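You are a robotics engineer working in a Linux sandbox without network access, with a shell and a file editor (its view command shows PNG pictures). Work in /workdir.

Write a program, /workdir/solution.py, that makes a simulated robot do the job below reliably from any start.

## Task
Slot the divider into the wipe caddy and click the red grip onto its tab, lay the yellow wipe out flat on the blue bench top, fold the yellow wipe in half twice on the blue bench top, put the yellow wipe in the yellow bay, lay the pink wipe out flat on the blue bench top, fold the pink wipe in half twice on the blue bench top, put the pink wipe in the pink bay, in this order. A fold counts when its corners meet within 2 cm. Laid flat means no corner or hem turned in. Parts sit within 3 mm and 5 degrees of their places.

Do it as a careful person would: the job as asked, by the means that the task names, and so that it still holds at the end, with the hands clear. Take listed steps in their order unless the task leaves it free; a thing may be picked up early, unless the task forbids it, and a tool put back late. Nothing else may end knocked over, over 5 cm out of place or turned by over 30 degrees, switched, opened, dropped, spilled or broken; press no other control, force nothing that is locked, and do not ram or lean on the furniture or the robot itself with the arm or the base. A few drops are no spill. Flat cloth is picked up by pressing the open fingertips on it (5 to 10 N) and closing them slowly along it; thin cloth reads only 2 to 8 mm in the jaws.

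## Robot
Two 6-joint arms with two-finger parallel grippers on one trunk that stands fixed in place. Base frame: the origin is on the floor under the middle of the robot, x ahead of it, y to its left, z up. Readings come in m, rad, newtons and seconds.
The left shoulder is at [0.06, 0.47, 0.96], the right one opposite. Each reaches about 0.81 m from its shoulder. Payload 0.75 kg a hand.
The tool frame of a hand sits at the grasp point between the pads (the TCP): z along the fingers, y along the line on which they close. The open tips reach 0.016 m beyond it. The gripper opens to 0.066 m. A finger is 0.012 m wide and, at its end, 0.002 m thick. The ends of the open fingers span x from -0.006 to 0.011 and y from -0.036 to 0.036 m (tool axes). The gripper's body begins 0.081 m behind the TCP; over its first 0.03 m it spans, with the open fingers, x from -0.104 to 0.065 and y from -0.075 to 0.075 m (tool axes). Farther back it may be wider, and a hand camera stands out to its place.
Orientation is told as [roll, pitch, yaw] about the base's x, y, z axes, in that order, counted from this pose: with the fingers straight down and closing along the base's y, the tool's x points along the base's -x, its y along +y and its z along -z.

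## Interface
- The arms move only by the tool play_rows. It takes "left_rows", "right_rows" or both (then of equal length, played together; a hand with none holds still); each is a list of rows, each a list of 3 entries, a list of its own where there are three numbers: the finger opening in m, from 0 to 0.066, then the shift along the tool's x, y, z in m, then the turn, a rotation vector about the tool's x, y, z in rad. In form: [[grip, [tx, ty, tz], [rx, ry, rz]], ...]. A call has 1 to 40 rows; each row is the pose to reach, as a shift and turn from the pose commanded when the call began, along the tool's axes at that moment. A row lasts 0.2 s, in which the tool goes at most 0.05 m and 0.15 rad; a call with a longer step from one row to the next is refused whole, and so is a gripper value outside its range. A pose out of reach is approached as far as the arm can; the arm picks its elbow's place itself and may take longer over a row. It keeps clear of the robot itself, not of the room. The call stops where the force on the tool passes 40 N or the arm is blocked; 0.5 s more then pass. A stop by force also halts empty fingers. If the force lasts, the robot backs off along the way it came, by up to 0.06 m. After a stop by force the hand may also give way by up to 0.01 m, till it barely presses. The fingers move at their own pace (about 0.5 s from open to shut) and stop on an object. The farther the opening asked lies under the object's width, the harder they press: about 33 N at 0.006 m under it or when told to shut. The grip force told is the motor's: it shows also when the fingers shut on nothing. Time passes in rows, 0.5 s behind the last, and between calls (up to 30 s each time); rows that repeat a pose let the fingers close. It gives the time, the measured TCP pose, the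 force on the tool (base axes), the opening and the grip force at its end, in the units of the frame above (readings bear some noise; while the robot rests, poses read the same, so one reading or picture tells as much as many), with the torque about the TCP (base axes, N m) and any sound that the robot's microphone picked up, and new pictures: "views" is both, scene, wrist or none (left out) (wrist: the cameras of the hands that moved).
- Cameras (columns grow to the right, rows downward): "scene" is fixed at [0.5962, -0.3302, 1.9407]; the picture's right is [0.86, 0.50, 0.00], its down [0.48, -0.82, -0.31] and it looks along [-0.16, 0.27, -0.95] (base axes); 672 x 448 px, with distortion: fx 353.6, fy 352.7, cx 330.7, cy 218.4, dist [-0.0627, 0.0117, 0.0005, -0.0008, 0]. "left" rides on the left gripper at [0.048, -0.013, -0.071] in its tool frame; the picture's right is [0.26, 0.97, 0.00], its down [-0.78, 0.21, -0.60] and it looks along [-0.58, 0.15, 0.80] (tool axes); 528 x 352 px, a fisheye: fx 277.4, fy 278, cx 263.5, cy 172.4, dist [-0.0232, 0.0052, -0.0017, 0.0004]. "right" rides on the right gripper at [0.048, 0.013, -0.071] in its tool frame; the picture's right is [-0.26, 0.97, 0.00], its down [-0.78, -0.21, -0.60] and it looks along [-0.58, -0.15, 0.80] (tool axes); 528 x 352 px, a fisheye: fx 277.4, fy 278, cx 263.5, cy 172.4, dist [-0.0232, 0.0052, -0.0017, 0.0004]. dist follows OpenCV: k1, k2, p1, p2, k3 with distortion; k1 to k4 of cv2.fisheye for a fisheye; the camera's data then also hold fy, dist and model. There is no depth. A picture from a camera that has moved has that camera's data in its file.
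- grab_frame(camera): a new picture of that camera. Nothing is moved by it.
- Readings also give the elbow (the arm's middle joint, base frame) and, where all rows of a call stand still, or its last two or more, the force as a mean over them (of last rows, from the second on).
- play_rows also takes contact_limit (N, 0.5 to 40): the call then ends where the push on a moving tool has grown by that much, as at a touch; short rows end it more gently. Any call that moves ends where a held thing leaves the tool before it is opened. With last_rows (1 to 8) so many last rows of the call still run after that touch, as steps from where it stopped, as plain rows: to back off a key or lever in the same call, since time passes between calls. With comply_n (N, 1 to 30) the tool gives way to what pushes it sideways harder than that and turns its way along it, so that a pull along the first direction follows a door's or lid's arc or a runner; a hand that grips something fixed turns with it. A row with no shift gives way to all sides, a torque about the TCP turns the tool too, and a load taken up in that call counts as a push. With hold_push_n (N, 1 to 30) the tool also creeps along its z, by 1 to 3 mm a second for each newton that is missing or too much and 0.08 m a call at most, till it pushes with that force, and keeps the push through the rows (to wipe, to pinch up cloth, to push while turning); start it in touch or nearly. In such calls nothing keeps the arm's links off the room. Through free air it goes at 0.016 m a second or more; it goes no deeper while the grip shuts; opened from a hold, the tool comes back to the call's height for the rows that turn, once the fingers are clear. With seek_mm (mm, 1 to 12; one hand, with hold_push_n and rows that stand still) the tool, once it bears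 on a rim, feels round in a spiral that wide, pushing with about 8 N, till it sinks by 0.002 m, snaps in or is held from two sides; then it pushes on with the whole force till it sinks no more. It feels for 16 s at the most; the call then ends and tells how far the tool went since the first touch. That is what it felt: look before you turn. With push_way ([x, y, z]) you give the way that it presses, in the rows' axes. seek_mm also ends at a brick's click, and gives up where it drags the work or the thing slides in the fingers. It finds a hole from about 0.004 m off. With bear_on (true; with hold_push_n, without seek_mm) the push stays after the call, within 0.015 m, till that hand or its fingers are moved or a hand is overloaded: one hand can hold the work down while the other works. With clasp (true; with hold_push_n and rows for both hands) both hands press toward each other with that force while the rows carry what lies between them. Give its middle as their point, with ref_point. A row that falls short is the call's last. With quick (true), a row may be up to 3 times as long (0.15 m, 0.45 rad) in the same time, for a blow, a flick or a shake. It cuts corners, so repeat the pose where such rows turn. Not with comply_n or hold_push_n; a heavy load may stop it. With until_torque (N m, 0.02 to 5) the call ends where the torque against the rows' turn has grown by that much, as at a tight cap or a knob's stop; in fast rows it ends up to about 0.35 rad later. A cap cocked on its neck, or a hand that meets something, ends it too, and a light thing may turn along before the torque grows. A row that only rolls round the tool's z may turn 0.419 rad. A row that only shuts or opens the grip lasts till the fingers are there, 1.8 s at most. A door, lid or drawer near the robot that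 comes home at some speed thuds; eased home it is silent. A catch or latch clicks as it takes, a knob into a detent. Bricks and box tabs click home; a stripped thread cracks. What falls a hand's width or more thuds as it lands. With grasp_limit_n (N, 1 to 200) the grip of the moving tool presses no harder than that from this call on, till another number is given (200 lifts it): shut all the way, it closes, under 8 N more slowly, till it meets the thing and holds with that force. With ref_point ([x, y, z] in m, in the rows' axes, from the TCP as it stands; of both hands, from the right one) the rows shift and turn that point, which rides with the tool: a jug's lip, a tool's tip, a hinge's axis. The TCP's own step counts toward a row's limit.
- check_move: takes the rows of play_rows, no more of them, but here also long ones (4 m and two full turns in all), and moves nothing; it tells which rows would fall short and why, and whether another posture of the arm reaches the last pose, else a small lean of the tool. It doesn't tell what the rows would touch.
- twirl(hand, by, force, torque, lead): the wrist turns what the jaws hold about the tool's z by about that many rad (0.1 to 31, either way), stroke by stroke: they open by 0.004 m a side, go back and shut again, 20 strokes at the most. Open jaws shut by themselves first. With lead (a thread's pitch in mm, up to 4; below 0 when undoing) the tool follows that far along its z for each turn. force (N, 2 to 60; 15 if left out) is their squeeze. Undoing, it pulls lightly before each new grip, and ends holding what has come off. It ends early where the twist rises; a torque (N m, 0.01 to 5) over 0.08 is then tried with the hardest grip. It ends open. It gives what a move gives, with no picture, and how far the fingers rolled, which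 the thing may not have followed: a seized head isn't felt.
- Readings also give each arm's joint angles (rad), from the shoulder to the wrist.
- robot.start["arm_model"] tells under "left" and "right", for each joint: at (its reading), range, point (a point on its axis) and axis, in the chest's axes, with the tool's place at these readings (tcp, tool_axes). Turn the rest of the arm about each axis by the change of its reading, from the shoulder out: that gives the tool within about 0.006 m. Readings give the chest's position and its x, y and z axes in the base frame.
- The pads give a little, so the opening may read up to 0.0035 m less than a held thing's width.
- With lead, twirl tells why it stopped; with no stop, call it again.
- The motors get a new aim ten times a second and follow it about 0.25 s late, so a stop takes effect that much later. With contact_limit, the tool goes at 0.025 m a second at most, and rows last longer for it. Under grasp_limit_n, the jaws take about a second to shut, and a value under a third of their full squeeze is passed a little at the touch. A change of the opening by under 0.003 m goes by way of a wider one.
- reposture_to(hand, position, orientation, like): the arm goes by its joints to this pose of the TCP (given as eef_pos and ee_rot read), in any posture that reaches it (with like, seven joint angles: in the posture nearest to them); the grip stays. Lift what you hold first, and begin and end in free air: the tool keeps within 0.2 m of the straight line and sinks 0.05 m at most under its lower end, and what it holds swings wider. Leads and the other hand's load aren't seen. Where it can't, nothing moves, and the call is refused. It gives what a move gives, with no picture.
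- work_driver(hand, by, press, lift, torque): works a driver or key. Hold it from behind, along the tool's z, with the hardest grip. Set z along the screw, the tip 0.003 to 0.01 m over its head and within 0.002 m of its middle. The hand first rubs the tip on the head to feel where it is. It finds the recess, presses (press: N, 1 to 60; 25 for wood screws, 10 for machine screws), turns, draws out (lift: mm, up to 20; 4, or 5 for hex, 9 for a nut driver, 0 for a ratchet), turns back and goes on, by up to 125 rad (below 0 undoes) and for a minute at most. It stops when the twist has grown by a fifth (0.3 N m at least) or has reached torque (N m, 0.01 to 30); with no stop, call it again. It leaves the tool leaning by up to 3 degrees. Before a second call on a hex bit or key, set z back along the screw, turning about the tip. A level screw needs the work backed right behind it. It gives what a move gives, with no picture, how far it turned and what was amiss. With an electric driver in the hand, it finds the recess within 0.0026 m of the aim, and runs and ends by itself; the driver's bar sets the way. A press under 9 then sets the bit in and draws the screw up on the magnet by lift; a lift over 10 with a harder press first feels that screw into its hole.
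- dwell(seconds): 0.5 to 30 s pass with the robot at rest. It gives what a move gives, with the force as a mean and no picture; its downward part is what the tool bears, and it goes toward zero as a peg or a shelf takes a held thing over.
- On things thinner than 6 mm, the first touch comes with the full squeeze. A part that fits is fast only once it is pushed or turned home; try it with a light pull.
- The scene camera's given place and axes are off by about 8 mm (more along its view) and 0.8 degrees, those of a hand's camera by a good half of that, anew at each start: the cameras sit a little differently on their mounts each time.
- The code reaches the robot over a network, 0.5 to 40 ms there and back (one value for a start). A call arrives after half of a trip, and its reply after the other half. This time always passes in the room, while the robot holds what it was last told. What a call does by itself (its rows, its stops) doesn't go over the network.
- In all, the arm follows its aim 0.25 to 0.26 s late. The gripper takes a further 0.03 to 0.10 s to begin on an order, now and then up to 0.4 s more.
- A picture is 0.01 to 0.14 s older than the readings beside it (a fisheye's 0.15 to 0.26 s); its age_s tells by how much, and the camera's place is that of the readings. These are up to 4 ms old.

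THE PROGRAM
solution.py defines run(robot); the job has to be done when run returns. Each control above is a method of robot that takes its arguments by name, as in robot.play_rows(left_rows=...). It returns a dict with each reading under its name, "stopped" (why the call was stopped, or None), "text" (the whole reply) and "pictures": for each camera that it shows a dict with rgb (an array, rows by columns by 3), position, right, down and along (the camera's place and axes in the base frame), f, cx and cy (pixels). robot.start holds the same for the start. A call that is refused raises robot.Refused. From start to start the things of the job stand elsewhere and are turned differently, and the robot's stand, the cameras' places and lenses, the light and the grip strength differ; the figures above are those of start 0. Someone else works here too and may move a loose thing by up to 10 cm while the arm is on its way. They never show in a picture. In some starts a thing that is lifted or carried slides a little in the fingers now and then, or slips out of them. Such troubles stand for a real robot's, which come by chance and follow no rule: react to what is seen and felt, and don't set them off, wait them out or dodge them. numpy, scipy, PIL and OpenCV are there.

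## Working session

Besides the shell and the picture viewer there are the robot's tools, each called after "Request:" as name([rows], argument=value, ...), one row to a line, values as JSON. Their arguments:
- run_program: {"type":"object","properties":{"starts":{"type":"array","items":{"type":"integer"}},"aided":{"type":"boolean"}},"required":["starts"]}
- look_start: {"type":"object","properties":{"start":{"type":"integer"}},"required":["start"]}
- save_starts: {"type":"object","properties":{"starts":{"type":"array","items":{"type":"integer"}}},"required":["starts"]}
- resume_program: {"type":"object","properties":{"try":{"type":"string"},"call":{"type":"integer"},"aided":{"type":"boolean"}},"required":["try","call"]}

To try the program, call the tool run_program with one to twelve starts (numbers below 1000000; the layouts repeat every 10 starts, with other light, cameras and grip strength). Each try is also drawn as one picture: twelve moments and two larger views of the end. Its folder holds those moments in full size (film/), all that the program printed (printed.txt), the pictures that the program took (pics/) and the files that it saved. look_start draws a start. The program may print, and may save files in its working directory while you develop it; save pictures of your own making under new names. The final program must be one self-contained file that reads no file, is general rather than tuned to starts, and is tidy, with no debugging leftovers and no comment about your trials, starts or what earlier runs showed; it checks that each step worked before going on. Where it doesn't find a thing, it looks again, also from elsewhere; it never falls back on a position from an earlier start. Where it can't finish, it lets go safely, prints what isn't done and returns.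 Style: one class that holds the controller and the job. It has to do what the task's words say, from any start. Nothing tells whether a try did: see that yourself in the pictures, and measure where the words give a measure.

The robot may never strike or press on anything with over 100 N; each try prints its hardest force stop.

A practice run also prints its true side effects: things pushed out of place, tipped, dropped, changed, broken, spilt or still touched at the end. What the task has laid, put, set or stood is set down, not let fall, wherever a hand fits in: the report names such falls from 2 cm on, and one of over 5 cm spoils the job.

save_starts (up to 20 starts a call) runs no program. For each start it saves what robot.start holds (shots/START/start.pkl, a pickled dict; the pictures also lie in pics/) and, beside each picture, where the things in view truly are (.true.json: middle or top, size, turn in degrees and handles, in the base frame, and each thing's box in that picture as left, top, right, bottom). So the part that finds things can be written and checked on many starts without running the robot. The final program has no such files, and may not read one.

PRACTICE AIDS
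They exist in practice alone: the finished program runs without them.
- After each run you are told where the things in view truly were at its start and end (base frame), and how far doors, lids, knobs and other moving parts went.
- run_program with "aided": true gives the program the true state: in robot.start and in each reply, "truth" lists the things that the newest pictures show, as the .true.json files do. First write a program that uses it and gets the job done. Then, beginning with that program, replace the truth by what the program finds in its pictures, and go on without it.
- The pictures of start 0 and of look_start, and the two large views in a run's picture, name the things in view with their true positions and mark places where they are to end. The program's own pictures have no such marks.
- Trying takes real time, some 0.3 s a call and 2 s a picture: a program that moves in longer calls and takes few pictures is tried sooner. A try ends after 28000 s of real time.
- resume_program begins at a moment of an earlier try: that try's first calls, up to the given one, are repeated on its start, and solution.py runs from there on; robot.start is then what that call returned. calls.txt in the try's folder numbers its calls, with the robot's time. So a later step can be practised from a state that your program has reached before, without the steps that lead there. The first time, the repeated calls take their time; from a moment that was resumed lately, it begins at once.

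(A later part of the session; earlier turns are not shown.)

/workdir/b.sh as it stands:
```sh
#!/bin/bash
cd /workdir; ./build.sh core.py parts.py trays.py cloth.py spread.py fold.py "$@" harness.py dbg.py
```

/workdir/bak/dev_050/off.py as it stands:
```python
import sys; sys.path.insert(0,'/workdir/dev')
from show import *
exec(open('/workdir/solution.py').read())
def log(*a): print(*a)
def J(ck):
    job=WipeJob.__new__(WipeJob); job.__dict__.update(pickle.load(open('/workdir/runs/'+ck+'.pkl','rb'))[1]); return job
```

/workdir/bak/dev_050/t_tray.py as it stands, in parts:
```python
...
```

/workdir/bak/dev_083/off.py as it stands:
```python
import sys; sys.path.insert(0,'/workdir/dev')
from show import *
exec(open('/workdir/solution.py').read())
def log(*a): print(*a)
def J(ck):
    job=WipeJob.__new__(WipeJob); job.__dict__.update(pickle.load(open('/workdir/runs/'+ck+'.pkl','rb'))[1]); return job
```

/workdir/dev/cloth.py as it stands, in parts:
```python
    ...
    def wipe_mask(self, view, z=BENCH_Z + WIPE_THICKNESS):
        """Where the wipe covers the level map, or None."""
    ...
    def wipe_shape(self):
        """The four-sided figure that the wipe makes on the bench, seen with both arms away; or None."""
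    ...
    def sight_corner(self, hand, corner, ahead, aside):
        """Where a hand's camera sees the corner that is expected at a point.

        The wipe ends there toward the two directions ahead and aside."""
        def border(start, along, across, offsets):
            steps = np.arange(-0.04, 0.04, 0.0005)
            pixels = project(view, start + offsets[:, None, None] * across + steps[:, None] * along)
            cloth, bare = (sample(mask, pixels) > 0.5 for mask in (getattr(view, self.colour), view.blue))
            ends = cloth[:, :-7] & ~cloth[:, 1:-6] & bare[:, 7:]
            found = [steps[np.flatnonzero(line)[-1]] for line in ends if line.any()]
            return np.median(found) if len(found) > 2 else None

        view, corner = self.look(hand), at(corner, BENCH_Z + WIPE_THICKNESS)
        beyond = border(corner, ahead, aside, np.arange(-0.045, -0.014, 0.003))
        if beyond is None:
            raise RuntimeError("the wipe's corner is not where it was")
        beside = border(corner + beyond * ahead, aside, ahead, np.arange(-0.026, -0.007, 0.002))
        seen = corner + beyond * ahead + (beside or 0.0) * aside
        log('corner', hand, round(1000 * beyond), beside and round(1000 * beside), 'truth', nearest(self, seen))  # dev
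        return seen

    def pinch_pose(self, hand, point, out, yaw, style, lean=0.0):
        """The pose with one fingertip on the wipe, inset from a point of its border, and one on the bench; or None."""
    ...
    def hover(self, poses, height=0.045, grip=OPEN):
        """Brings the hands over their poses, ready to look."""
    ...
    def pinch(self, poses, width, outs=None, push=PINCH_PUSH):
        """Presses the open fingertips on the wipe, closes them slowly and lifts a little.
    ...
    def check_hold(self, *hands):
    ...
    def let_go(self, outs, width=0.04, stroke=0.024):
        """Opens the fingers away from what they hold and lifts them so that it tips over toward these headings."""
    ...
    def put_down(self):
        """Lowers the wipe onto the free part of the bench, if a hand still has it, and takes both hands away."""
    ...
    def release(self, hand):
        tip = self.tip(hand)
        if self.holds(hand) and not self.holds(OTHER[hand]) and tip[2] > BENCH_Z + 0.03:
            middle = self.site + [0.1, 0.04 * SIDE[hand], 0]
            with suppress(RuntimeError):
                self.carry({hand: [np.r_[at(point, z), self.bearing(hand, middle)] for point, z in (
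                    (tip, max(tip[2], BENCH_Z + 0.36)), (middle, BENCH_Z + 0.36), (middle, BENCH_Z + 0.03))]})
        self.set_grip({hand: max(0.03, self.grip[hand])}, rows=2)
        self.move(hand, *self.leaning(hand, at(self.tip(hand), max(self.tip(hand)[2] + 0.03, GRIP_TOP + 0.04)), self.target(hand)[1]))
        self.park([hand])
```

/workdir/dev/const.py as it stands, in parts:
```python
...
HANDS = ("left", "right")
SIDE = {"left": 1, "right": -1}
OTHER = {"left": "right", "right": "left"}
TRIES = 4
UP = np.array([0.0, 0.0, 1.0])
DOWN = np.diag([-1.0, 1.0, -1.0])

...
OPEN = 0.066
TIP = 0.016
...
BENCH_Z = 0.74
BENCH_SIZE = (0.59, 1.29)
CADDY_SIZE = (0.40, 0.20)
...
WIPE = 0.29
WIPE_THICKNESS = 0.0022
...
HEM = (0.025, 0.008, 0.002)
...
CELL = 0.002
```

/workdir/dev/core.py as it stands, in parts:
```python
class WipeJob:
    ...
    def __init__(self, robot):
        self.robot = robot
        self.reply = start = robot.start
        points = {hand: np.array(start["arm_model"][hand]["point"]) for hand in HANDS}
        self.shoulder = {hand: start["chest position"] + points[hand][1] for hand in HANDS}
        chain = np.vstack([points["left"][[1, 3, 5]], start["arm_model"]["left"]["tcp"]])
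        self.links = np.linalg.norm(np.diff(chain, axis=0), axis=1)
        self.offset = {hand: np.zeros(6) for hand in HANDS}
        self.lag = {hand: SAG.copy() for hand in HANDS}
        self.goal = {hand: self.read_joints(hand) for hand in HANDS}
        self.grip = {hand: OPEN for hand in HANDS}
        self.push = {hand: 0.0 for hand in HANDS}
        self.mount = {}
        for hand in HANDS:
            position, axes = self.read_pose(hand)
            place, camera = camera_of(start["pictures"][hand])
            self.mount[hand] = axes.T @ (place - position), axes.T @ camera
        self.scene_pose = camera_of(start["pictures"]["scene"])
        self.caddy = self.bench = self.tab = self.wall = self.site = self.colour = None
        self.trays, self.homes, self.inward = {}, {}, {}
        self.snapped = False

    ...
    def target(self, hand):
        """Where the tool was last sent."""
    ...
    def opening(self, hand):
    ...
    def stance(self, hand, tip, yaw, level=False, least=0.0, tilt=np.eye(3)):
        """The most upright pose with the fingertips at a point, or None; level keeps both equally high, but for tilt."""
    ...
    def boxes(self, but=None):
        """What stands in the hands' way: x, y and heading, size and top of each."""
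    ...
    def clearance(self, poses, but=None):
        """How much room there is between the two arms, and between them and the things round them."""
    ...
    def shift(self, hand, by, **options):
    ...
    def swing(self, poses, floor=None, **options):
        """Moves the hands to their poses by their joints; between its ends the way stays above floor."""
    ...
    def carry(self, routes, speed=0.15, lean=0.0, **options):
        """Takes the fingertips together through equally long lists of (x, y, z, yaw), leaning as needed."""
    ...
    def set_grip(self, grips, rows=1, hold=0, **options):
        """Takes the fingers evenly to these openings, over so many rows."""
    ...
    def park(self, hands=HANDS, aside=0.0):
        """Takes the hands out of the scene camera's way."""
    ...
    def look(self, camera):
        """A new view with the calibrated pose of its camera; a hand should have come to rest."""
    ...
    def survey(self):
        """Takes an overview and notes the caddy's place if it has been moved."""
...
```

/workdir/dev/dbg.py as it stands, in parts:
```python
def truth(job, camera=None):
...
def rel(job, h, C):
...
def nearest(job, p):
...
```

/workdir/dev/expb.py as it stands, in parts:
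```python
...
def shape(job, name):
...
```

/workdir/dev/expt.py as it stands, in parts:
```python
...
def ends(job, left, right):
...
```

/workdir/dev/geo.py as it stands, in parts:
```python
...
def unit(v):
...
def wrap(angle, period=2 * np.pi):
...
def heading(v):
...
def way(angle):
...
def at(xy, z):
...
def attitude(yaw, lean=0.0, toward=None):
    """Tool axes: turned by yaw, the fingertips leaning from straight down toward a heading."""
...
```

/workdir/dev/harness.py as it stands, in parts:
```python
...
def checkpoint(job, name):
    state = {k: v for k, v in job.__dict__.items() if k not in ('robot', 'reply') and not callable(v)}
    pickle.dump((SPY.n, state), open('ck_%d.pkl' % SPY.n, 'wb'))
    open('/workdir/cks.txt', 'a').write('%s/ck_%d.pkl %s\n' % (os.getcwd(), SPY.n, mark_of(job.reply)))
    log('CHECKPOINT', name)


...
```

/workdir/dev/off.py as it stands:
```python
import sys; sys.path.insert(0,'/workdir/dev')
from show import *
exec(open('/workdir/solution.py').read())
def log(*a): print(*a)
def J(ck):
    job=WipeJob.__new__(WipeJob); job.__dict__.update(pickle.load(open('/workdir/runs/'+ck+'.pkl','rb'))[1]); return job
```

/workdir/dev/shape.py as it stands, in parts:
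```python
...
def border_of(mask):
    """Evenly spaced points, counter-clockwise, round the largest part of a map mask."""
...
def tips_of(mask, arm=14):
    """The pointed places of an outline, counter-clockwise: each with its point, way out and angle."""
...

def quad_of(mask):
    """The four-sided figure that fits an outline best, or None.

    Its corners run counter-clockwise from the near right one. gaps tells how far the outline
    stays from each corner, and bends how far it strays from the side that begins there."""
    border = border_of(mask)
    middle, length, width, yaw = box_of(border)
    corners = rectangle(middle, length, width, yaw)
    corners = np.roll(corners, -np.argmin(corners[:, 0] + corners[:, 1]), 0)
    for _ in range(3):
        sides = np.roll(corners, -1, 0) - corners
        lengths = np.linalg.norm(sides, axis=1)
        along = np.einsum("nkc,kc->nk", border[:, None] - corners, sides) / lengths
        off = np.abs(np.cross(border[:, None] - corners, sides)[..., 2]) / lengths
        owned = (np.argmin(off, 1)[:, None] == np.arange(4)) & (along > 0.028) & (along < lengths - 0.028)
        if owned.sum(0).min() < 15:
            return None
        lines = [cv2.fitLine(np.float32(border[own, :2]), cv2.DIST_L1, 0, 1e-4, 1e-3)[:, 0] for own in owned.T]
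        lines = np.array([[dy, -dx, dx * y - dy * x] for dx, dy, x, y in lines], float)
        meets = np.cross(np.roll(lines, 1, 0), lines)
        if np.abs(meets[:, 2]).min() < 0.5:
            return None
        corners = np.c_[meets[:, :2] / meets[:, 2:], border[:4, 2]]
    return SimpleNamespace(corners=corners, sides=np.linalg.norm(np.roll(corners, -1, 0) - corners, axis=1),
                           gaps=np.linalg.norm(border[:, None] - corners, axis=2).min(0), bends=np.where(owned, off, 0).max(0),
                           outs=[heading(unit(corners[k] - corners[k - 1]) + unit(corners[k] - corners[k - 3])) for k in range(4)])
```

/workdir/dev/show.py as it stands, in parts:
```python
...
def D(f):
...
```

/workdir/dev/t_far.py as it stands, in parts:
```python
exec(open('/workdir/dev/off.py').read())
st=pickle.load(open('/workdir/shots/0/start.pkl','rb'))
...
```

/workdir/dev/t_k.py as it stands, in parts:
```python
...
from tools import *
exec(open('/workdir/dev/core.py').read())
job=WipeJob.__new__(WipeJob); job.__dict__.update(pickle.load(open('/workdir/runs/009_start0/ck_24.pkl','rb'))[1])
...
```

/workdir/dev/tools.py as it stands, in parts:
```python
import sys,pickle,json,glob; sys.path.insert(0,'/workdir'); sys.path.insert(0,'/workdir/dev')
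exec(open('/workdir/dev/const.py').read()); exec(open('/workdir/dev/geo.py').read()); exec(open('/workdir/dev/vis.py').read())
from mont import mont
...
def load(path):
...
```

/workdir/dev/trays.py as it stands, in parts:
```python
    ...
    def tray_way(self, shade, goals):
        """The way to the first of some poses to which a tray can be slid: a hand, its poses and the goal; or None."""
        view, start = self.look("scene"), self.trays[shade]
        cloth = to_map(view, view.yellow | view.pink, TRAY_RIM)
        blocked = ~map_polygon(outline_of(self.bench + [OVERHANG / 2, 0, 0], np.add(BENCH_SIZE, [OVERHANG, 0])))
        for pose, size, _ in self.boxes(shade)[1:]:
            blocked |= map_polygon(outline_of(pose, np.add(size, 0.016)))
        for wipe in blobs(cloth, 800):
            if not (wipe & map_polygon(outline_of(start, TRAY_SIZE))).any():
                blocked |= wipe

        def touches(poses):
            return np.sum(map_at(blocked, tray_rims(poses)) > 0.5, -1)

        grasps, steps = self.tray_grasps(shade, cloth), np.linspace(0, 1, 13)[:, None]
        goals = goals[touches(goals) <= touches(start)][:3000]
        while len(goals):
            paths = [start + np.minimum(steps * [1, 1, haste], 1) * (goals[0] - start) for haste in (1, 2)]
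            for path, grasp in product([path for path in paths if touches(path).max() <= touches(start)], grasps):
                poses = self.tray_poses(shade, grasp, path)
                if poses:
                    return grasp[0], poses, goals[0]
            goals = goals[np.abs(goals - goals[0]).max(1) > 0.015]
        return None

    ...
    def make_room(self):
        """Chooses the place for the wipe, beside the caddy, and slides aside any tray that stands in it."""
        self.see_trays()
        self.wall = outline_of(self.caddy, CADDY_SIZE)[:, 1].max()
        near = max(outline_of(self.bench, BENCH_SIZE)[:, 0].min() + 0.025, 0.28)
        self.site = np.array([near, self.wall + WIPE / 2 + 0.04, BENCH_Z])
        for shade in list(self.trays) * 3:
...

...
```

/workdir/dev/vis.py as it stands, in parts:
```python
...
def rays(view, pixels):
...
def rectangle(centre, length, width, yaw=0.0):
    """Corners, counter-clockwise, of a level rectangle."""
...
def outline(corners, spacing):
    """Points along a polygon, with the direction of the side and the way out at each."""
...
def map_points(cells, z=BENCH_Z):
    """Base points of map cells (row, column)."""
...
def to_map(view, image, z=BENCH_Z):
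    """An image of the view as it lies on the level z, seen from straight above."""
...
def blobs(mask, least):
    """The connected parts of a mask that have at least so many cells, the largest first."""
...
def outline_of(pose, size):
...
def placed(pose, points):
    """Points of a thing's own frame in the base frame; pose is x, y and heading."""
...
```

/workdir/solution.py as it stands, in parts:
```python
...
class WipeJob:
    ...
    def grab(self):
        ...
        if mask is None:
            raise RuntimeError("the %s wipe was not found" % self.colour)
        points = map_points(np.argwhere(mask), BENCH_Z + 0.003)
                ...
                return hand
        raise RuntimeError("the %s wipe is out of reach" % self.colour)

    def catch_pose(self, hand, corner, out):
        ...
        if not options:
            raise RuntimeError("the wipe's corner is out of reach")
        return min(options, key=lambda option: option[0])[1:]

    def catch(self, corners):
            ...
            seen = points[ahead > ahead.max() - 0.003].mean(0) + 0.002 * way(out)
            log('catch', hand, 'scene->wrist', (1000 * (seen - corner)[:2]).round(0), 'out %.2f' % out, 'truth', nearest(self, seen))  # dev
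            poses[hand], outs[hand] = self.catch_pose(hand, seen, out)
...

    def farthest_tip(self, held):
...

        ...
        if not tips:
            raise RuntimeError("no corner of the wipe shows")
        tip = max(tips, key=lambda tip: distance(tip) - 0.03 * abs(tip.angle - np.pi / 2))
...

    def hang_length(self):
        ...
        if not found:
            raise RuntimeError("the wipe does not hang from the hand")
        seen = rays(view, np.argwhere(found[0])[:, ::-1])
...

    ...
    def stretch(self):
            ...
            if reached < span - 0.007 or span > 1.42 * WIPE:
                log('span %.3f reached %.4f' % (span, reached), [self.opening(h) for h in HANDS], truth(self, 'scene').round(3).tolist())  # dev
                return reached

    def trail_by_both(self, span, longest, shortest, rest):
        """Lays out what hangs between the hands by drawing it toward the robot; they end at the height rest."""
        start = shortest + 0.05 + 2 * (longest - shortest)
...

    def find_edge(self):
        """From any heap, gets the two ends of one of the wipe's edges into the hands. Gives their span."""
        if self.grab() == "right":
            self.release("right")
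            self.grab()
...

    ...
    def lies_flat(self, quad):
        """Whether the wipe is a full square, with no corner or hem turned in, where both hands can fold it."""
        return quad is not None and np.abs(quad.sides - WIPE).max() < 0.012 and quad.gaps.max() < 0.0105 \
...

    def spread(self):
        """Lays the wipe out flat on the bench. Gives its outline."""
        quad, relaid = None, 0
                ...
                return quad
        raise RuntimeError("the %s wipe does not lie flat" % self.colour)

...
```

```bash
cd /workdir && cp dev/spread.py dev/spread_084.py && cat > dev/spread.py <<'E'

    # ------------------------------------------------------------ spreading a wipe

    def grab(self, inset, away=None):
        """Pinches the wipe where it reaches farthest from a point, or from its middle. Gives the hand that has it."""
        mask = self.wipe_mask(self.survey(), BENCH_Z + 0.008)
        if mask is None:
            raise RuntimeError("the %s wipe was not found" % self.colour)
        points = map_points(np.argwhere(mask), BENCH_Z + 0.002)
        room = cv2.distanceTransform(np.uint8(mask), cv2.DIST_L2, 5)[mask] * CELL
        away = points.mean(0) if away is None else at(away, points[0, 2])
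        points = points[np.argsort(-np.linalg.norm(points - away, axis=1) - 4 * np.minimum(room, inset))]
        rims = [outline(outline_of(pose, size), 0.005)[0] for pose, size, _ in self.boxes()[1:]]
        rims = KDTree(np.vstack(rims + [placed(self.caddy, np.outer(np.linspace(-0.1, 0.1, 41), [0, 1, 0]))])[:, :2])
        for hand in HANDS:
            spots = points[(points[:, 1] > self.wall) | (hand == "right")]
            while len(spots):
                for skew in (0.0, 0.4, -0.4, 0.8, -0.8):
                    bearing = self.bearing(hand, spots[0])
                    yaw = bearing + wrap(heading(spots[0] - away) + skew - bearing, np.pi)
                    fingers = spots[0] + np.outer([-0.028, 0, 0.028], way(yaw + np.pi / 2))
                    pose = rims.query(fingers[:, :2])[0].min() > 0.019 and self.stance(hand, spots[0], yaw, True)
                    if pose:
                        log('grab', hand, (1000 * spots[0]).round(), skew, np.arccos(-pose[1][2, 2]).round(2), nearest(self, spots[0]))  # dev
                        self.hover({hand: pose}, 0.08)
                        self.look(hand)  # dev
                        self.pinch({hand: pose}, 0.05)
                        return hand
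                spots = spots[np.linalg.norm(spots - spots[0], axis=1) > 0.006]
        raise RuntimeError("the %s wipe is out of reach" % self.colour)

    def catch_poses(self, corners):
        """For each hand the best pose to pinch its corner, with the heading of the finger that moves; or None.

        A corner is given by its point and the heading in which it points."""
        poses, outs = {hand: self.target(hand) for hand in HANDS}, {}
        for hand, (corner, out) in corners.items():
            options = []
            for skew, side in product((0.0, -0.25, 0.25, -0.5, 0.5), (-1, 1)):
                yaw = out + skew + side * np.pi / 2
                pose = self.pinch_pose(hand, corner, out + skew, yaw, HEM)
                if pose is not None:
                    room = min(self.clearance({**poses, hand: (pose[0] + lift * UP, pose[1])}) for lift in (0, 0.05))
                    cost = abs(wrap(yaw - self.bearing(hand, corner))) + 6 * abs(skew) + 80 * max(0.04 - room, 0)
                    options += [(cost, pose, out + skew)] * int(room > 0.005)
            if not options:
                return None
            _, poses[hand], outs[hand] = min(options, key=lambda option: option[0])
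        return {hand: poses[hand] for hand in corners}, outs

    def sight_tip(self, hand, corner, out):
        """Where a hand's camera sees the tip that is expected at a point and points toward out."""
        view = self.look(hand)
        points = map_points(np.argwhere(to_map(view, getattr(view, self.colour), BENCH_Z + WIPE_THICKNESS)))
        points = points[np.linalg.norm(points - at(corner, BENCH_Z), axis=1) < 0.03]
        ahead = (points - corner) @ way(out)
        if len(points) < 15 or ahead.max() > 0.026:
            raise RuntimeError("the wipe's corner is not where it was")
        seen = points[ahead > ahead.max() - 0.003].mean(0) + 0.002 * way(out)
        log('catch', hand, 'scene->wrist', (1000 * (seen - corner)[:2]).round(0), 'out %.2f' % out, 'truth', nearest(self, seen))  # dev
        return seen, out

    def catch(self, corners):
        """Pinches a corner with each of the hands. Gives the headings of the fingers that moved."""
        def plan(corners):
            found = self.catch_poses(corners)
            if found is None:
                raise RuntimeError("the wipe's corner is out of reach")
            return found

        self.hover(plan(corners)[0])
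        poses, outs = plan({hand: self.sight_tip(hand, *corner) for hand, corner in corners.items()})
        self.pinch(poses, HEM[0] + HEM[1], outs)
        return outs

    def catch_tip(self, hand, held):
        """Pinches the tip of the wipe's outline that lies farthest from the held points."""
        def distance(tip):
            return min(np.linalg.norm((tip.point - point)[:2]) for point in held)

        mask = self.wipe_mask(self.look("scene"))
        tips = [] if mask is None else [tip for tip in tips_of(mask) if distance(tip) > 0.1]
        for tip in sorted(tips, key=lambda tip: 0.03 * abs(tip.angle - np.pi / 2) - distance(tip)):
            if self.catch_poses({hand: (tip.point, tip.out)}):
                return self.catch({hand: (tip.point, tip.out)})
        raise RuntimeError("no corner of the wipe shows")

    def hang_length(self):
        """Lifts the wipe with the left hand. Gives how far it hangs down, as the right hand's camera sees it."""
        top = at(self.site + [0.05, 0.14, 0], BENCH_Z + 0.47)
        self.carry({"left": [np.r_[at(self.tip("left"), BENCH_Z + 0.15), self.yaw("left")],
                             np.r_[at((self.tip("left") + top) / 2, top[2] - 0.07), self.yaw("left")],
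                             np.r_[top, self.bearing("left", top)]]}, speed=0.2)
        self.check_hold("left")
        axes = attitude(self.bearing("right", top), 1.1)
        self.swing({"right": (top - 0.26 * UP + axes @ [0.05, 0, -0.24], axes)}, grips={"right": OPEN}, hold=2)
        view = self.look("right")
        self.park(["right"])
        found = blobs(getattr(view, self.colour), 1500)
        if not found:
            raise RuntimeError("the wipe does not hang from the hand")
        seen = rays(view, np.argwhere(found[0])[:, ::-1])
        ahead = unit((top - view.place) * [1, 1, 0])
        lowest = view.place[2] + np.percentile(seen[:, 2] / (seen @ ahead), 0.05) * ((top - view.place) @ ahead)
        log('length %.3f' % (top[2] - lowest), rel(self, 'left', truth(self)))  # dev
        return np.clip(top[2] - lowest, 0.15, 1.42 * WIPE)

    def trail_by_one(self, length, drop):
        """Draws what hangs from the left hand out across the bench, so that its lowest corner trails."""
        route = [np.r_[self.site + [0.09, along - 0.11, length + rise], -np.pi / 2]
                 for along, rise in ((-0.02, 0.04), (0, 0.015), (0.12, -0.03), (0.09 + drop, -drop))]
        self.carry({"left": route[:1]}, lean=0.6, hold=3)
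        self.carry({"left": route[1:]}, lean=0.6, speed=0.12)
        self.check_hold("left")

    def pair_marks(self, middle, span):
        """The fingertips and yaws of the two hands when they stand side by side."""
        return {hand: np.r_[middle + [0, SIDE[hand] * span / 2, 0], self.yaw(hand)] for hand in HANDS}

    def stretch(self, span, outs=None):
        """Lifts the wipe with both hands, turns it across the bench and pulls from a span until it is taut. Gives the span.

        With outs, the headings in which two corners of one edge point, the hands turn so that neither is twisted."""
        tips = {hand: self.tip(hand) for hand in HANDS}
        line, centre = tips["left"] - tips["right"], (tips["left"] + tips["right"]) / 2
        top, spin = self.site + [0.13, 0, 0.32], wrap(np.pi / 2 - heading(line))
        routes = {}
        for hand, side in SIDE.items():
            bearing = self.bearing(hand, top)
            first = wrap(self.yaw(hand) - bearing)
            if outs:
                out = outs[hand] + spin
                last = np.clip(first + spin + wrap(side * np.pi * (0.75 if np.cos(out) < 0 else -0.25) - out), -2.2, 2.2)
            else:
                last = -bearing
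            routes[hand] = [np.r_[at(centre + t * (top - centre), centre[2] + np.sqrt(t) * (top - centre)[2])
                                  + side * span / 2 * way(heading(line) + t * spin), bearing + first + t * (last - first)]
                            for t in np.linspace(0, 1, 7)[1:]]
        self.carry(routes, lean=0.2)
        while True:
            span += 0.012
            self.carry({hand: [mark] for hand, mark in self.pair_marks(top, span).items()}, lean=0.2)
            self.check_hold(*HANDS)
            left, right = (position + TIP * axes[:, 2] for position, axes in map(self.pose, HANDS))
            reached = np.linalg.norm(left - right)
            if reached < span - 0.011 or span > 1.45 * WIPE:
                log('span %.3f reached %.4f' % (span, reached), [self.opening(h) for h in HANDS], 'yaws', [round(self.yaw(h), 2) for h in HANDS], (1000 * (truth(self, 'scene') - top)).round().astype(int).tolist())  # dev
                return reached

    def trail_by_both(self, span, longest, shortest, rest):
        """Lays out what hangs between the hands by drawing it toward the robot; they end at the height rest."""
        start = shortest + 0.05 + 2 * (longest - shortest)
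        while any(self.stance(hand, mark[:3], mark[3]) is None
                  for hand, mark in self.pair_marks(self.site + [0.035 + start, 0, longest + 0.03], span).items()):
            start -= 0.01
            if start < 0.2:
                raise RuntimeError("the hands cannot reach")
        run = [(start + 0.01, longest + 0.03), (start, longest), (min(shortest - 0.01, start - 0.04), shortest - 0.025),
               (0.04, max(rest, 0.045)), (0.008, max(rest, 0.03)), (0.0, rest)]
        marks = [self.pair_marks(self.site + [0.018 + out, 0, height], span) for out, height in run]
        self.carry({hand: [marks[0][hand]] for hand in HANDS}, hold=4)
        log('lay from %.2f' % start, (1000 * (truth(self, 'scene') - (self.tip('left') + self.tip('right')) / 2)).round().astype(int).tolist())  # dev
        self.carry({hand: [mark[hand] for mark in marks[1:]] for hand in HANDS}, speed=0.11, hold=1)
        self.check_hold(*HANDS)

    def find_edge(self, inset):
        """From any heap, gets the two ends of one of the wipe's edges into the hands. Gives their span.

        The lowest point of a hanging wipe is a corner. Held by two opposite corners, it lies down as a triangle."""
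        away = None
        for attempt in range(TRIES):
            if self.grab(inset, away) == "right":
                self.release("right")
                continue
            length = self.hang_length()
            if length > 0.3 - 0.03 * attempt:
                break
            self.trail_by_one(length, length - 0.04)
            away = self.tip("left")
            self.release("left")
        else:
            raise RuntimeError("the wipe does not hang out")
        self.trail_by_one(length, min(length - 0.07, 0.22))
        self.catch_tip("right", [self.tip("left")])
        span = self.stretch(max(length - 0.08, 0.19))
        for _ in range(2):
            self.trail_by_both(span - 0.012, 0.26, 0.19, 0.06)
            held = [self.tip(hand) for hand in HANDS]
            self.set_grip({"left": 0.035}, rows=2)
            self.shift("left", 0.06 * UP)
            self.park(["left"])
            span = self.stretch(0.21, {"right": -np.pi / 2, **self.catch_tip("left", held)})
            if span < 0.3:
                break
        return span

    def take_edge(self, mask, shunned):
        """Takes the two corners of the soundest edge in a wipe's outline. Gives their span, or None if there is none.

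        The edge that faces toward the heading shunned is the last choice."""
        for edge in sorted(edges_of(mask), key=lambda edge: edge.flaw + 0.02 * np.cos(edge.facing - shunned)):
            right, left = edge.ends if np.cos(edge.facing) > 0.3 else edge.ends[::-1]
            corners = {"right": (right.point, right.out), "left": (left.point, left.out)}
            log('edge facing %.2f flaw %.3f' % (edge.facing, edge.flaw), bool(self.catch_poses(corners)))  # dev
            if self.catch_poses(corners):
                return self.stretch(min(np.linalg.norm(left.point - right.point) - 0.04, 0.23), self.catch(corners))
        return None

    def lies_flat(self, quad):
        """Whether the wipe is a full square, with no corner or hem turned in, where both hands can fold it."""
        return quad is not None and np.abs(quad.sides - WIPE).max() < 0.015 and quad.gaps.max() < 0.0105 \
            and quad.bends.max() < 0.007 and np.abs(quad.corners[[0, 3], 0] - self.site[0] - 0.015).max() < 0.035 \
            and abs(quad.corners[:, 1].mean() - self.site[1]) < 0.03

    def spread(self):
        """Lays the wipe out flat on the bench. Gives its outline."""
        relaid = 0
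        for attempt in range(ROUNDS):
            quad = self.wipe_shape()
            if self.lies_flat(quad):
                return quad
            try:
                span = self.take_edge(quad.mask, np.pi) if quad is not None and relaid < 3 else None
                relaid = 0 if span is None else relaid + 1
                log('RELAY' if span else 'SCRATCH')  # dev
                self.trail_by_both((span or self.find_edge(0.015 + 0.005 * (attempt % 3))) - 0.005, 0.29, 0.275, 0.005)
                self.let_go({hand: SIDE[hand] * 0.75 * np.pi for hand in HANDS}, 0.02, 0.018)
            except RuntimeError as trouble:
                log('TROUBLE', trouble)  # dev
                self.put_down()
                relaid += 1
        raise RuntimeError("the %s wipe does not lie flat" % self.colour)
E
python3 - <<'E'
import re
p='/workdir/dev/shape.py'; s=open(p).read()
s=s.replace('''def quad_of(mask):''','''def edges_of(mask):
    """The stretches of an outline that may be a whole hem: the tips at their ends, the way they face, and their flaw."""
    border, tips, edges = border_of(mask), [tip for tip in tips_of(mask) if 0.9 < tip.angle < 2.05], []
    for first, second in zip(tips, tips[1:] + tips[:1]):
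        chord = second.point - first.point
        length = np.linalg.norm(chord)
        if 0.72 * WIPE < length < 1.08 * WIPE:
            hem = np.roll(border, -first.index, 0)[:(second.index - first.index) % len(border)]
            stray = np.abs(np.cross(hem - first.point, chord)[:, 2]).max() / length
            flaw = 0.5 * abs(length - WIPE) + 0.5 * stray + 0.04 * (abs(first.angle - np.pi / 2) + abs(second.angle - np.pi / 2))
            edges += [SimpleNamespace(ends=(first, second), facing=heading(chord) - np.pi / 2, flaw=flaw)] * int(flaw < 0.08)
    return edges


def quad_of(mask):''')
s=s.replace("return SimpleNamespace(corners=corners, sides","return SimpleNamespace(mask=mask, corners=corners, sides")
open(p,'w').write(s)
p='/workdir/dev/cloth.py'; s=open(p).read()
old=s[s.index("            middle = self.site + [0.1, 0.04"):s.index("        self.set_grip({hand: max(0.03")]
s=s.replace(old,'''            far, near = (self.site + [x, 0.05 * SIDE[hand], 0] for x in (0.23, 0.03))
            with suppress(RuntimeError):
                self.carry({hand: [np.r_[at(point, z), self.bearing(hand, far)] for point, z in (
                    (tip, max(tip[2], BENCH_Z + 0.3)), (far, BENCH_Z + 0.34), (near, BENCH_Z + 0.03))]})
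''')
s=s.replace("tip[2] > BENCH_Z + 0.03:","tip[2] > BENCH_Z + 0.045:")
open(p,'w').write(s)
p='/workdir/dev/const.py'; s=open(p).read()
s=s.replace("TRIES = 4\n","TRIES = 4\nROUNDS = 5\n"); open(p,'w').write(s)
p='/workdir/dev/core.py'; s=open(p).read()
s=s.replace("self.trays, self.homes, self.inward = {}, {}, {}","self.trays, self.homes = {}, {}"); open(p,'w').write(s)
E
./b.sh; python3 - <<'E'
exec(open('/workdir/dev/off.py').read())
import time
for run,n,ck in (('084_start1','096',96),('084_start1','180',180),('084_start8','081',81),('050_start1','094',94),('050_start2','090',111)):
    job=J('%s/ck_%d'%(run,ck)); job.colour='yellow'
    v=D('/workdir/runs/%s/dbg/%s_scene.pkl'%(run,n)); m=job.wipe_mask(v)
    print(run,n,[(np.round(t.point[:2]*1000).tolist(),round(t.angle,2),round(t.out,2)) for t in tips_of(m)])
    for e in edges_of(m):
        right, left = e.ends if np.cos(e.facing) > 0.3 else e.ends[::-1]
        t=time.time(); r=job.catch_poses({"right": (right.point, right.out), "left": (left.point, left.out)})
        print('   facing %.2f flaw %.3f'%(wrap(e.facing),e.flaw),r and ({h:round(float(np.arccos(-p[1][2,2])),2) for h,p in r[0].items()},r[1]),round(time.time()-t,2))
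E
```

```text
084_start1 096 [([287.0, -79.0], np.float64(1.93), -2.27), ([542.0, -89.0], np.float64(1.6), -0.69), ([487.0, 192.0], np.float64(1.63), 1.03), ([283.0, 170.0], np.float64(0.98), 1.88)]
   facing -1.61 flaw 0.041 ({'right': 0.15, 'left': 0.09}, {'right': -0.6894256006242349, 'left': -2.2743007047687147}) 0.02
   facing 0.19 flaw 0.011 ({'right': 0.15, 'left': 0.06}, {'right': -0.6894256006242349, 'left': 1.0280512033726763}) 0.01
   facing -3.13 flaw 0.064 ({'right': 0.06, 'left': 0.06}, {'right': -2.2743007047687147, 'left': 1.8805012362152018}) 0.01
084_start1 180 [([284.0, -82.0], np.float64(1.42), -2.63), ([472.0, -106.0], np.float64(2.19), -1.28), ([524.0, -58.0], np.float64(2.49), -0.52), ([506.0, 174.0], np.float64(1.63), 1.08), ([287.0, 168.0], np.float64(0.84), 2.23)]
084_start8 081 [([252.0, 8.0], np.float64(1.44), -2.46), ([530.0, -35.0], np.float64(1.58), -1.03), ([559.0, 249.0], np.float64(1.69), 0.79), ([294.0, 259.0], np.float64(1.36), 2.17)]
   facing -1.72 flaw 0.012 None 0.01
   facing -0.10 flaw 0.014 None 0.01
   facing 1.53 flaw 0.033 None 0.01
   facing 2.98 flaw 0.034 ({'right': 0.06, 'left': 0.06}, {'right': -2.4589442545005378, 'left': 2.1735043189571783}) 0.01
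050_start1 094 [([257.0, -116.0], np.float64(1.13), -2.37), ([540.0, -149.0], np.float64(1.51), -0.93), ([562.0, 138.0], np.float64(1.74), 0.72), ([277.0, 159.0], np.float64(1.41), 2.28)]
   facing -1.69 flaw 0.026 None 0.01
   facing -0.07 flaw 0.013 None 0.01
   facing 1.50 flaw 0.018 ({'right': 0.52, 'left': 0.12}, {'right': 2.28381920971698, 'left': 0.7189795177818571}) 0.02
   facing 3.07 flaw 0.033 ({'right': 0.06, 'left': 0.06}, {'right': -2.370860048753868, 'left': 2.28381920971698}) 0.01
050_start2 090 [([305.0, -71.0], np.float64(1.55), -2.31), ([586.0, -19.0], np.float64(1.67), -0.61), ([536.0, 259.0], np.float64(1.51), 0.98), ([264.0, 199.0], np.float64(1.33), 2.38)]
   facing -1.39 flaw 0.010 ({'right': 0.62, 'left': 0.09}, {'right': -1.1088612509260374, 'left': -2.3096343795934247}) 0.02
   facing 0.18 flaw 0.013 ({'right': 0.62, 'left': 0.06}, {'right': -1.1088612509260374, 'left': 0.9777048156118074}) 0.02
   facing 1.79 flaw 0.022 ({'right': 0.64, 'left': 0.06}, {'right': 2.8776313511902494, 'left': 0.9777048156118074}) 0.02
   facing -2.99 flaw 0.021 ({'right': 0.06, 'left': 0.06}, {'right': -2.3096343795934247, 'left': 2.3776313511902494}) 0.01
```

```bash
cd /workdir && cat dev/t_tray.py; cat > dev/t_far2.py <<'E'
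exec(open('/workdir/dev/off.py').read())
rng=np.random.default_rng(0)
for ck in ('030_start4/ck_25','084_start1/ck_25','084_start5/ck_25','084_start2/ck_25','084_start8/ck_25'):
    job=J(ck); job.trays={}; wall=outline_of(job.caddy,CADDY_SIZE)[:,1].max()
    near=max(outline_of(job.bench, BENCH_SIZE)[:, 0].min() + 0.025, 0.28)
    for off in (0.185,0.2,0.215,0.23):
        ok=np.zeros(4); N=25
        for _ in range(N):
            a=rng.normal(0,0.07); c=rectangle(np.array([near+0.14+rng.normal(0,0.008),wall+off+rng.normal(0,0.006)+0.14*a,BENCH_Z]),0.287,0.287,a)
            outs=[a+x*np.pi/4 for x in (-3,-1,1,3)]
            for k,(r,l) in enumerate(((1,0),(1,2),(3,2),(0,3))):
                ok[k]+=job.catch_poses({'right':(c[r],outs[r]),'left':(c[l],outs[l])}) is not None
        print(ck,'wall %.3f near %.3f'%(wall,near),off,'right,far,left,near',ok/N)
E
python3 dev/t_far2.py
```

```text
exec(open('/workdir/dev/off.py').read())
import time
for s in range(10):
    st=pickle.load(open(f'/workdir/shots/{s}/start.pkl','rb'))
    job=WipeJob(SimpleNamespace(start=st))
    t=json.load(open(glob.glob(f'/workdir/shots/{s}/**/*scene*.true.json',recursive=True)[0])); t=t if isinstance(t,list) else t.get('things',t)
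    T={x['name']:x for x in t}
    view=make_view(st['pictures']['scene']); job.bench=find_bench(view); job.bench=np.r_[T['blue bench top']['top'][:2],0] if 'blue bench top' in T else job.bench; job.caddy=np.r_[job.bench[:2]+[-0.055,-0.3],0]
    job.trays={k.split()[0]:np.r_[v['centre'][:2],np.radians(v['yaw'])] for k,v in T.items() if 'tray' in k}
    job.see_trays=lambda:None; job.look=lambda c:view
    def slide(shade,goals):
        plan=job.tray_way(shade,goals)
        if plan is None: print('   none',shade); return
        print('   ',shade,job.trays[shade].round(3),'->',plan[2].round(3),plan[0],'lean %.2f'%np.arccos(-plan[1][0][1][2,2]),'intr %.3f'%job.intrusion(plan[2],0.0),'over %.3f'%(tray_rims(plan[2])[:,0].max()-job.bench[0]-0.295))
        job.trays[shade]=plan[2]
    job.slide_tray=slide; t0=time.time(); print(s)
    job.make_room()
    view.yellow[:]=False; view.pink[:]=False
    try: job.put_trays_back()
    except RuntimeError as e: print(e)
    print('   time %.1f'%(time.time()-t0))
030_start4/ck_25 wall -0.200 near 0.280 0.185 right,far,left,near [0.8 0.8 1.  1. ]
030_start4/ck_25 wall -0.200 near 0.280 0.2 right,far,left,near [0.92 0.92 1.   1.  ]
030_start4/ck_25 wall -0.200 near 0.280 0.215 right,far,left,near [1. 1. 1. 1.]
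030_start4/ck_25 wall -0.200 near 0.280 0.23 right,far,left,near [1. 1. 1. 1.]
084_start1/ck_25 wall -0.151 near 0.280 0.185 right,far,left,near [0.8 0.8 1.  1. ]
084_start1/ck_25 wall -0.151 near 0.280 0.2 right,far,left,near [0.96 0.96 1.   1.  ]
084_start1/ck_25 wall -0.151 near 0.280 0.215 right,far,left,near [1.   1.   0.76 1.  ]
084_start1/ck_25 wall -0.151 near 0.280 0.23 right,far,left,near [1.  1.  0.2 1. ]
084_start5/ck_25 wall -0.151 near 0.285 0.185 right,far,left,near [0.6 0.6 1.  1. ]
084_start5/ck_25 wall -0.151 near 0.285 0.2 right,far,left,near [0.88 0.88 1.   1.  ]
084_start5/ck_25 wall -0.151 near 0.285 0.215 right,far,left,near [1.   1.   0.64 1.  ]
084_start5/ck_25 wall -0.151 near 0.285 0.23 right,far,left,near [1. 1. 0. 1.]
084_start2/ck_25 wall -0.099 near 0.291 0.185 right,far,left,near [0.04 0.04 0.   1.  ]
084_start2/ck_25 wall -0.099 near 0.291 0.2 right,far,left,near [0.44 0.44 0.   1.  ]
084_start2/ck_25 wall -0.099 near 0.291 0.215 right,far,left,near [0.68 0.68 0.   1.  ]
084_start2/ck_25 wall -0.099 near 0.291 0.23 right,far,left,near [0.96 0.96 0.   1.  ]
084_start8/ck_25 wall -0.049 near 0.280 0.185 right,far,left,near [0. 0. 0. 1.]
084_start8/ck_25 wall -0.049 near 0.280 0.2 right,far,left,near [0. 0. 0. 1.]
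084_start8/ck_25 wall -0.049 near 0.280 0.215 right,far,left,near [0. 0. 0. 1.]
084_start8/ck_25 wall -0.049 near 0.280 0.23 right,far,left,near [0.08 0.08 0.   1.  ]
```

```bash
cd /workdir && python3 - <<'E'
p='/workdir/dev/spread.py'; s=open(p).read()
s=s.replace('''product((0.0, -0.25, 0.25, -0.5, 0.5), (-1, 1)):
                yaw = out + skew + side * np.pi / 2
                pose = self.pinch_pose(hand, corner, out + skew, yaw, HEM)''','''product(np.linspace(-0.9, 0.9, 13), (-1, 1)):
                yaw = out + skew + side * np.pi / 2
                border = corner + 0.014 * (np.sqrt(0.5) / np.cos(np.pi / 4 - abs(skew)) * way(out + skew) - way(out))
                pose = self.pinch_pose(hand, border, out + skew, yaw, HEM)''')
open(p,'w').write(s)
E
./b.sh; sed -i "s/('030_start4\/ck_25','084_start1\/ck_25','084_start5\/ck_25',/('084_start5\/ck_25',/; s/(0.185,0.2,0.215,0.23)/(0.2,0.215,0.23,0.25)/" dev/t_far2.py; python3 dev/t_far2.py
```

```text
084_start5/ck_25 wall -0.151 near 0.285 0.2 right,far,left,near [0.96 0.96 1.   1.  ]
084_start5/ck_25 wall -0.151 near 0.285 0.215 right,far,left,near [1. 1. 1. 1.]
084_start5/ck_25 wall -0.151 near 0.285 0.23 right,far,left,near [1.   1.   0.44 1.  ]
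084_start5/ck_25 wall -0.151 near 0.285 0.25 right,far,left,near [0.96 0.96 0.   1.  ]
084_start2/ck_25 wall -0.099 near 0.291 0.2 right,far,left,near [0.8 0.8 0.  1. ]
084_start2/ck_25 wall -0.099 near 0.291 0.215 right,far,left,near [0.96 0.96 0.   1.  ]
084_start2/ck_25 wall -0.099 near 0.291 0.23 right,far,left,near [0.96 0.96 0.   1.  ]
084_start2/ck_25 wall -0.099 near 0.291 0.25 right,far,left,near [0.96 0.96 0.   1.  ]
084_start8/ck_25 wall -0.049 near 0.280 0.2 right,far,left,near [0. 0. 0. 1.]
084_start8/ck_25 wall -0.049 near 0.280 0.215 right,far,left,near [0.08 0.08 0.   1.  ]
084_start8/ck_25 wall -0.049 near 0.280 0.23 right,far,left,near [0.32 0.32 0.   1.  ]
084_start8/ck_25 wall -0.049 near 0.280 0.25 right,far,left,near [0.12 0.12 0.   1.  ]
```

```bash
cd /workdir && sed "s/for off in (0.2,0.215,0.23,0.25)/for off,near in product((0.2,0.215),(0.25,0.23,0.21))/; s/'084_start5\/ck_25',//" dev/t_far2.py > /tmp/t.py; python3 /tmp/t.py; sed -i 's/self.wall + WIPE \/ 2 + 0.04, BENCH_Z/self.wall + WIPE \/ 2 + 0.06, BENCH_Z/' dev/trays.py; ./b.sh; python3 dev/t_tray.py
```

```text
084_start2/ck_25 wall -0.099 near 0.250 0.2 right,far,left,near [0.96 0.96 0.   0.96]
084_start2/ck_25 wall -0.099 near 0.230 0.2 right,far,left,near [0.44 0.96 0.   0.28]
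084_start2/ck_25 wall -0.099 near 0.210 0.2 right,far,left,near [0.12 0.96 0.   0.  ]
084_start2/ck_25 wall -0.099 near 0.250 0.215 right,far,left,near [0.96 1.   0.   0.96]
084_start2/ck_25 wall -0.099 near 0.230 0.215 right,far,left,near [0.52 0.96 0.   0.16]
084_start2/ck_25 wall -0.099 near 0.210 0.215 right,far,left,near [0.04 1.   0.   0.  ]
084_start8/ck_25 wall -0.049 near 0.250 0.2 right,far,left,near [0.52 0.56 0.   0.96]
084_start8/ck_25 wall -0.049 near 0.230 0.2 right,far,left,near [0.6  0.92 0.   0.44]
084_start8/ck_25 wall -0.049 near 0.210 0.2 right,far,left,near [0.04 0.96 0.   0.  ]
084_start8/ck_25 wall -0.049 near 0.250 0.215 right,far,left,near [0.8  0.84 0.   0.92]
084_start8/ck_25 wall -0.049 near 0.230 0.215 right,far,left,near [0.32 1.   0.   0.16]
084_start8/ck_25 wall -0.049 near 0.210 0.215 right,far,left,near [0.04 1.   0.   0.  ]
0
   time 0.0
1
    black [ 0.498  0.059 -2.478] -> [ 0.718  0.059 -1.571] left lean 0.50 intr -0.053 over 0.008
    black [ 0.718  0.059 -1.571] -> [ 0.498  0.059 -2.478] left lean 0.50 intr 0.173 over -0.164
   time 0.3
2
    black [ 0.465  0.099 -0.175] -> [ 0.725  0.099 -1.571] left lean 0.50 intr -0.050 over -0.035
    black [ 0.725  0.099 -1.571] -> [ 0.465  0.099 -0.175] left lean 0.50 intr 0.173 over -0.258
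   time 0.3
3
    black [ 0.593  0.298 -1.466] -> [ 0.593  0.378 -1.466] left lean 0.00 intr -0.050 over -0.107
    black [ 0.593  0.378 -1.466] -> [ 0.593  0.298 -1.466] left lean 0.00 intr 0.030 over -0.107
   time 0.2
4
    black [ 0.54   0.304 -1.361] -> [ 0.54   0.324 -1.571] left lean 0.00 intr -0.054 over -0.120
    black [ 0.54   0.324 -1.571] -> [ 0.54   0.304 -1.361] left lean 0.00 intr -0.020 over -0.100
   time 0.3
5
   time 0.0
6
    black [ 0.58   0.304 -1.588] -> [ 0.58   0.374 -1.588] left lean 0.00 intr -0.053 over -0.128
    black [ 0.58   0.374 -1.588] -> [ 0.58   0.304 -1.588] left lean 0.00 intr 0.015 over -0.128
   time 0.2
7
    black [ 0.67   0.303 -1.449] -> [ 0.7    0.363 -1.571] left lean 0.00 intr -0.051 over -0.010
    black [ 0.7    0.363 -1.571] -> [ 0.67   0.303 -1.449] left lean 0.00 intr -0.017 over -0.028
   time 0.2
8
    black [ 0.637  0.432 -1.676] -> [ 0.637  0.472 -1.676] left lean 0.00 intr -0.053 over -0.113
    black [ 0.637  0.472 -1.676] -> [ 0.637  0.432 -1.676] left lean 0.00 intr -0.016 over -0.113
   time 0.2
9
    black [0.643 0.042 2.845] -> [0.693 0.042 3.142] left lean 0.50 intr -0.003 over 0.008
    black [0.693 0.042 3.142] -> [0.693 0.042 3.142] left lean 0.50 intr -0.003 over 0.008
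    black [0.693 0.042 3.142] -> [0.693 0.042 3.142] left lean 0.50 intr -0.003 over 0.008
    black [0.693 0.042 3.142] -> [0.643 0.042 2.845] left lean 0.50 intr 0.065 over -0.024
   time 0.8
```

```bash
cd /workdir && sed -i 's/for haste in (1, 2)\]/for haste in (1, 2, 4)]/' dev/trays.py && ./b.sh && sed 's/for s in range(10)/for s in (9,19,29,39,1,11,21)/' dev/t_tray.py > /tmp/t.py && python3 /tmp/t.py
```

```text
9
    black [0.643 0.042 2.845] -> [0.693 0.042 3.142] left lean 0.50 intr -0.003 over 0.008
    black [0.693 0.042 3.142] -> [0.693 0.042 3.142] left lean 0.50 intr -0.003 over 0.008
    black [0.693 0.042 3.142] -> [0.693 0.042 3.142] left lean 0.50 intr -0.003 over 0.008
    black [0.693 0.042 3.142] -> [0.643 0.042 2.845] left lean 0.50 intr 0.065 over -0.024
   time 1.0
19
    black [0.643 0.042 2.845] -> [0.693 0.042 3.142] left lean 0.50 intr -0.003 over 0.008
    black [0.693 0.042 3.142] -> [0.693 0.042 3.142] left lean 0.50 intr -0.003 over 0.008
    black [0.693 0.042 3.142] -> [0.693 0.042 3.142] left lean 0.50 intr -0.003 over 0.008
    black [0.693 0.042 3.142] -> [0.643 0.042 2.845] left lean 0.50 intr 0.065 over -0.024
   time 1.0
29
    black [0.643 0.042 2.845] -> [0.693 0.042 3.142] left lean 0.50 intr -0.003 over 0.008
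    black [0.693 0.042 3.142] -> [0.693 0.042 3.142] left lean 0.50 intr -0.003 over 0.008
    black [0.693 0.042 3.142] -> [0.693 0.042 3.142] left lean 0.50 intr -0.003 over 0.008
    black [0.693 0.042 3.142] -> [0.643 0.042 2.845] left lean 0.50 intr 0.065 over -0.024
   time 1.1
39
    black [0.643 0.042 2.845] -> [0.693 0.042 3.142] left lean 0.50 intr -0.003 over 0.008
    black [0.693 0.042 3.142] -> [0.693 0.042 3.142] left lean 0.50 intr -0.003 over 0.008
    black [0.693 0.042 3.142] -> [0.693 0.042 3.142] left lean 0.50 intr -0.003 over 0.008
    black [0.693 0.042 3.142] -> [0.643 0.042 2.845] left lean 0.50 intr 0.065 over -0.024
   time 1.1
1
    black [ 0.498  0.059 -2.478] -> [ 0.718  0.059 -1.571] left lean 0.50 intr -0.053 over 0.008
    black [ 0.718  0.059 -1.571] -> [ 0.498  0.059 -2.478] left lean 0.50 intr 0.173 over -0.164
   time 0.2
11
    black [ 0.498  0.059 -2.478] -> [ 0.718  0.059 -1.571] left lean 0.50 intr -0.053 over 0.008
    black [ 0.718  0.059 -1.571] -> [ 0.498  0.059 -2.478] left lean 0.50 intr 0.173 over -0.164
   time 0.2
21
    black [ 0.498  0.059 -2.478] -> [ 0.718  0.059 -1.571] left lean 0.50 intr -0.053 over 0.008
    black [ 0.718  0.059 -1.571] -> [ 0.498  0.059 -2.478] left lean 0.50 intr 0.173 over -0.164
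   time 0.2
```

```bash
cd /workdir && python3 - <<'E'
import cv2,numpy as np
ims=[cv2.imread('/workdir/shots/%d/pics/000_scene.png'%s) for s in (9,8)]
cv2.imwrite('/workdir/v/m.png',np.hstack(ims))
import json
for t in json.load(open('/workdir/shots/9/pics/000_scene.true.json')): print({k:v for k,v in t.items() if k not in('box','own_corners')})
E
sed -n '/^def find_trays/,/^def /p' dev/vis.py dev/pvis.py
```

```text
def find_trays(view, bench, caddy):
    """The x, y and heading of each wash tray that is in view, by its shade."""
    z = (BENCH_Z + TRAY_RIM) / 2
    free = map_polygon(outline_of(bench, BENCH_SIZE)) & ~map_polygon(outline_of(caddy, np.add(CADDY_SIZE, 0.04)))
    blue = to_map(view, view.blue, z) | ~free
    cloth = to_map(view, view.yellow | view.pink, z)
    trays = {}
    for shade, mask in (("white", pale_of(view)), ("black", view.light < 0.5 * np.median(view.light[view.blue]))):
        mask = grown(shrunk(to_map(view, mask, z) & free & ~grown(cloth, 2), 2), 2)
        found = blobs(mask, 800)
        if found:
            score = np.where(mask, 1.0, -1.0 * (blue & ~cloth))
            pose, cover = best_rectangle(score, np.add(TRAY_SIZE, 0.006), np.radians(np.arange(-90, 90, 2)),
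                                         np.argwhere(found[0]).mean(0))
            if cover > 0.15:
                trays[shade] = pose
    return trays


def tray_rims(poses):Traceback (most recent call last):
  File "<stdin>", line 5, in <module>
AttributeError: 'str' object has no attribute 'items'
```

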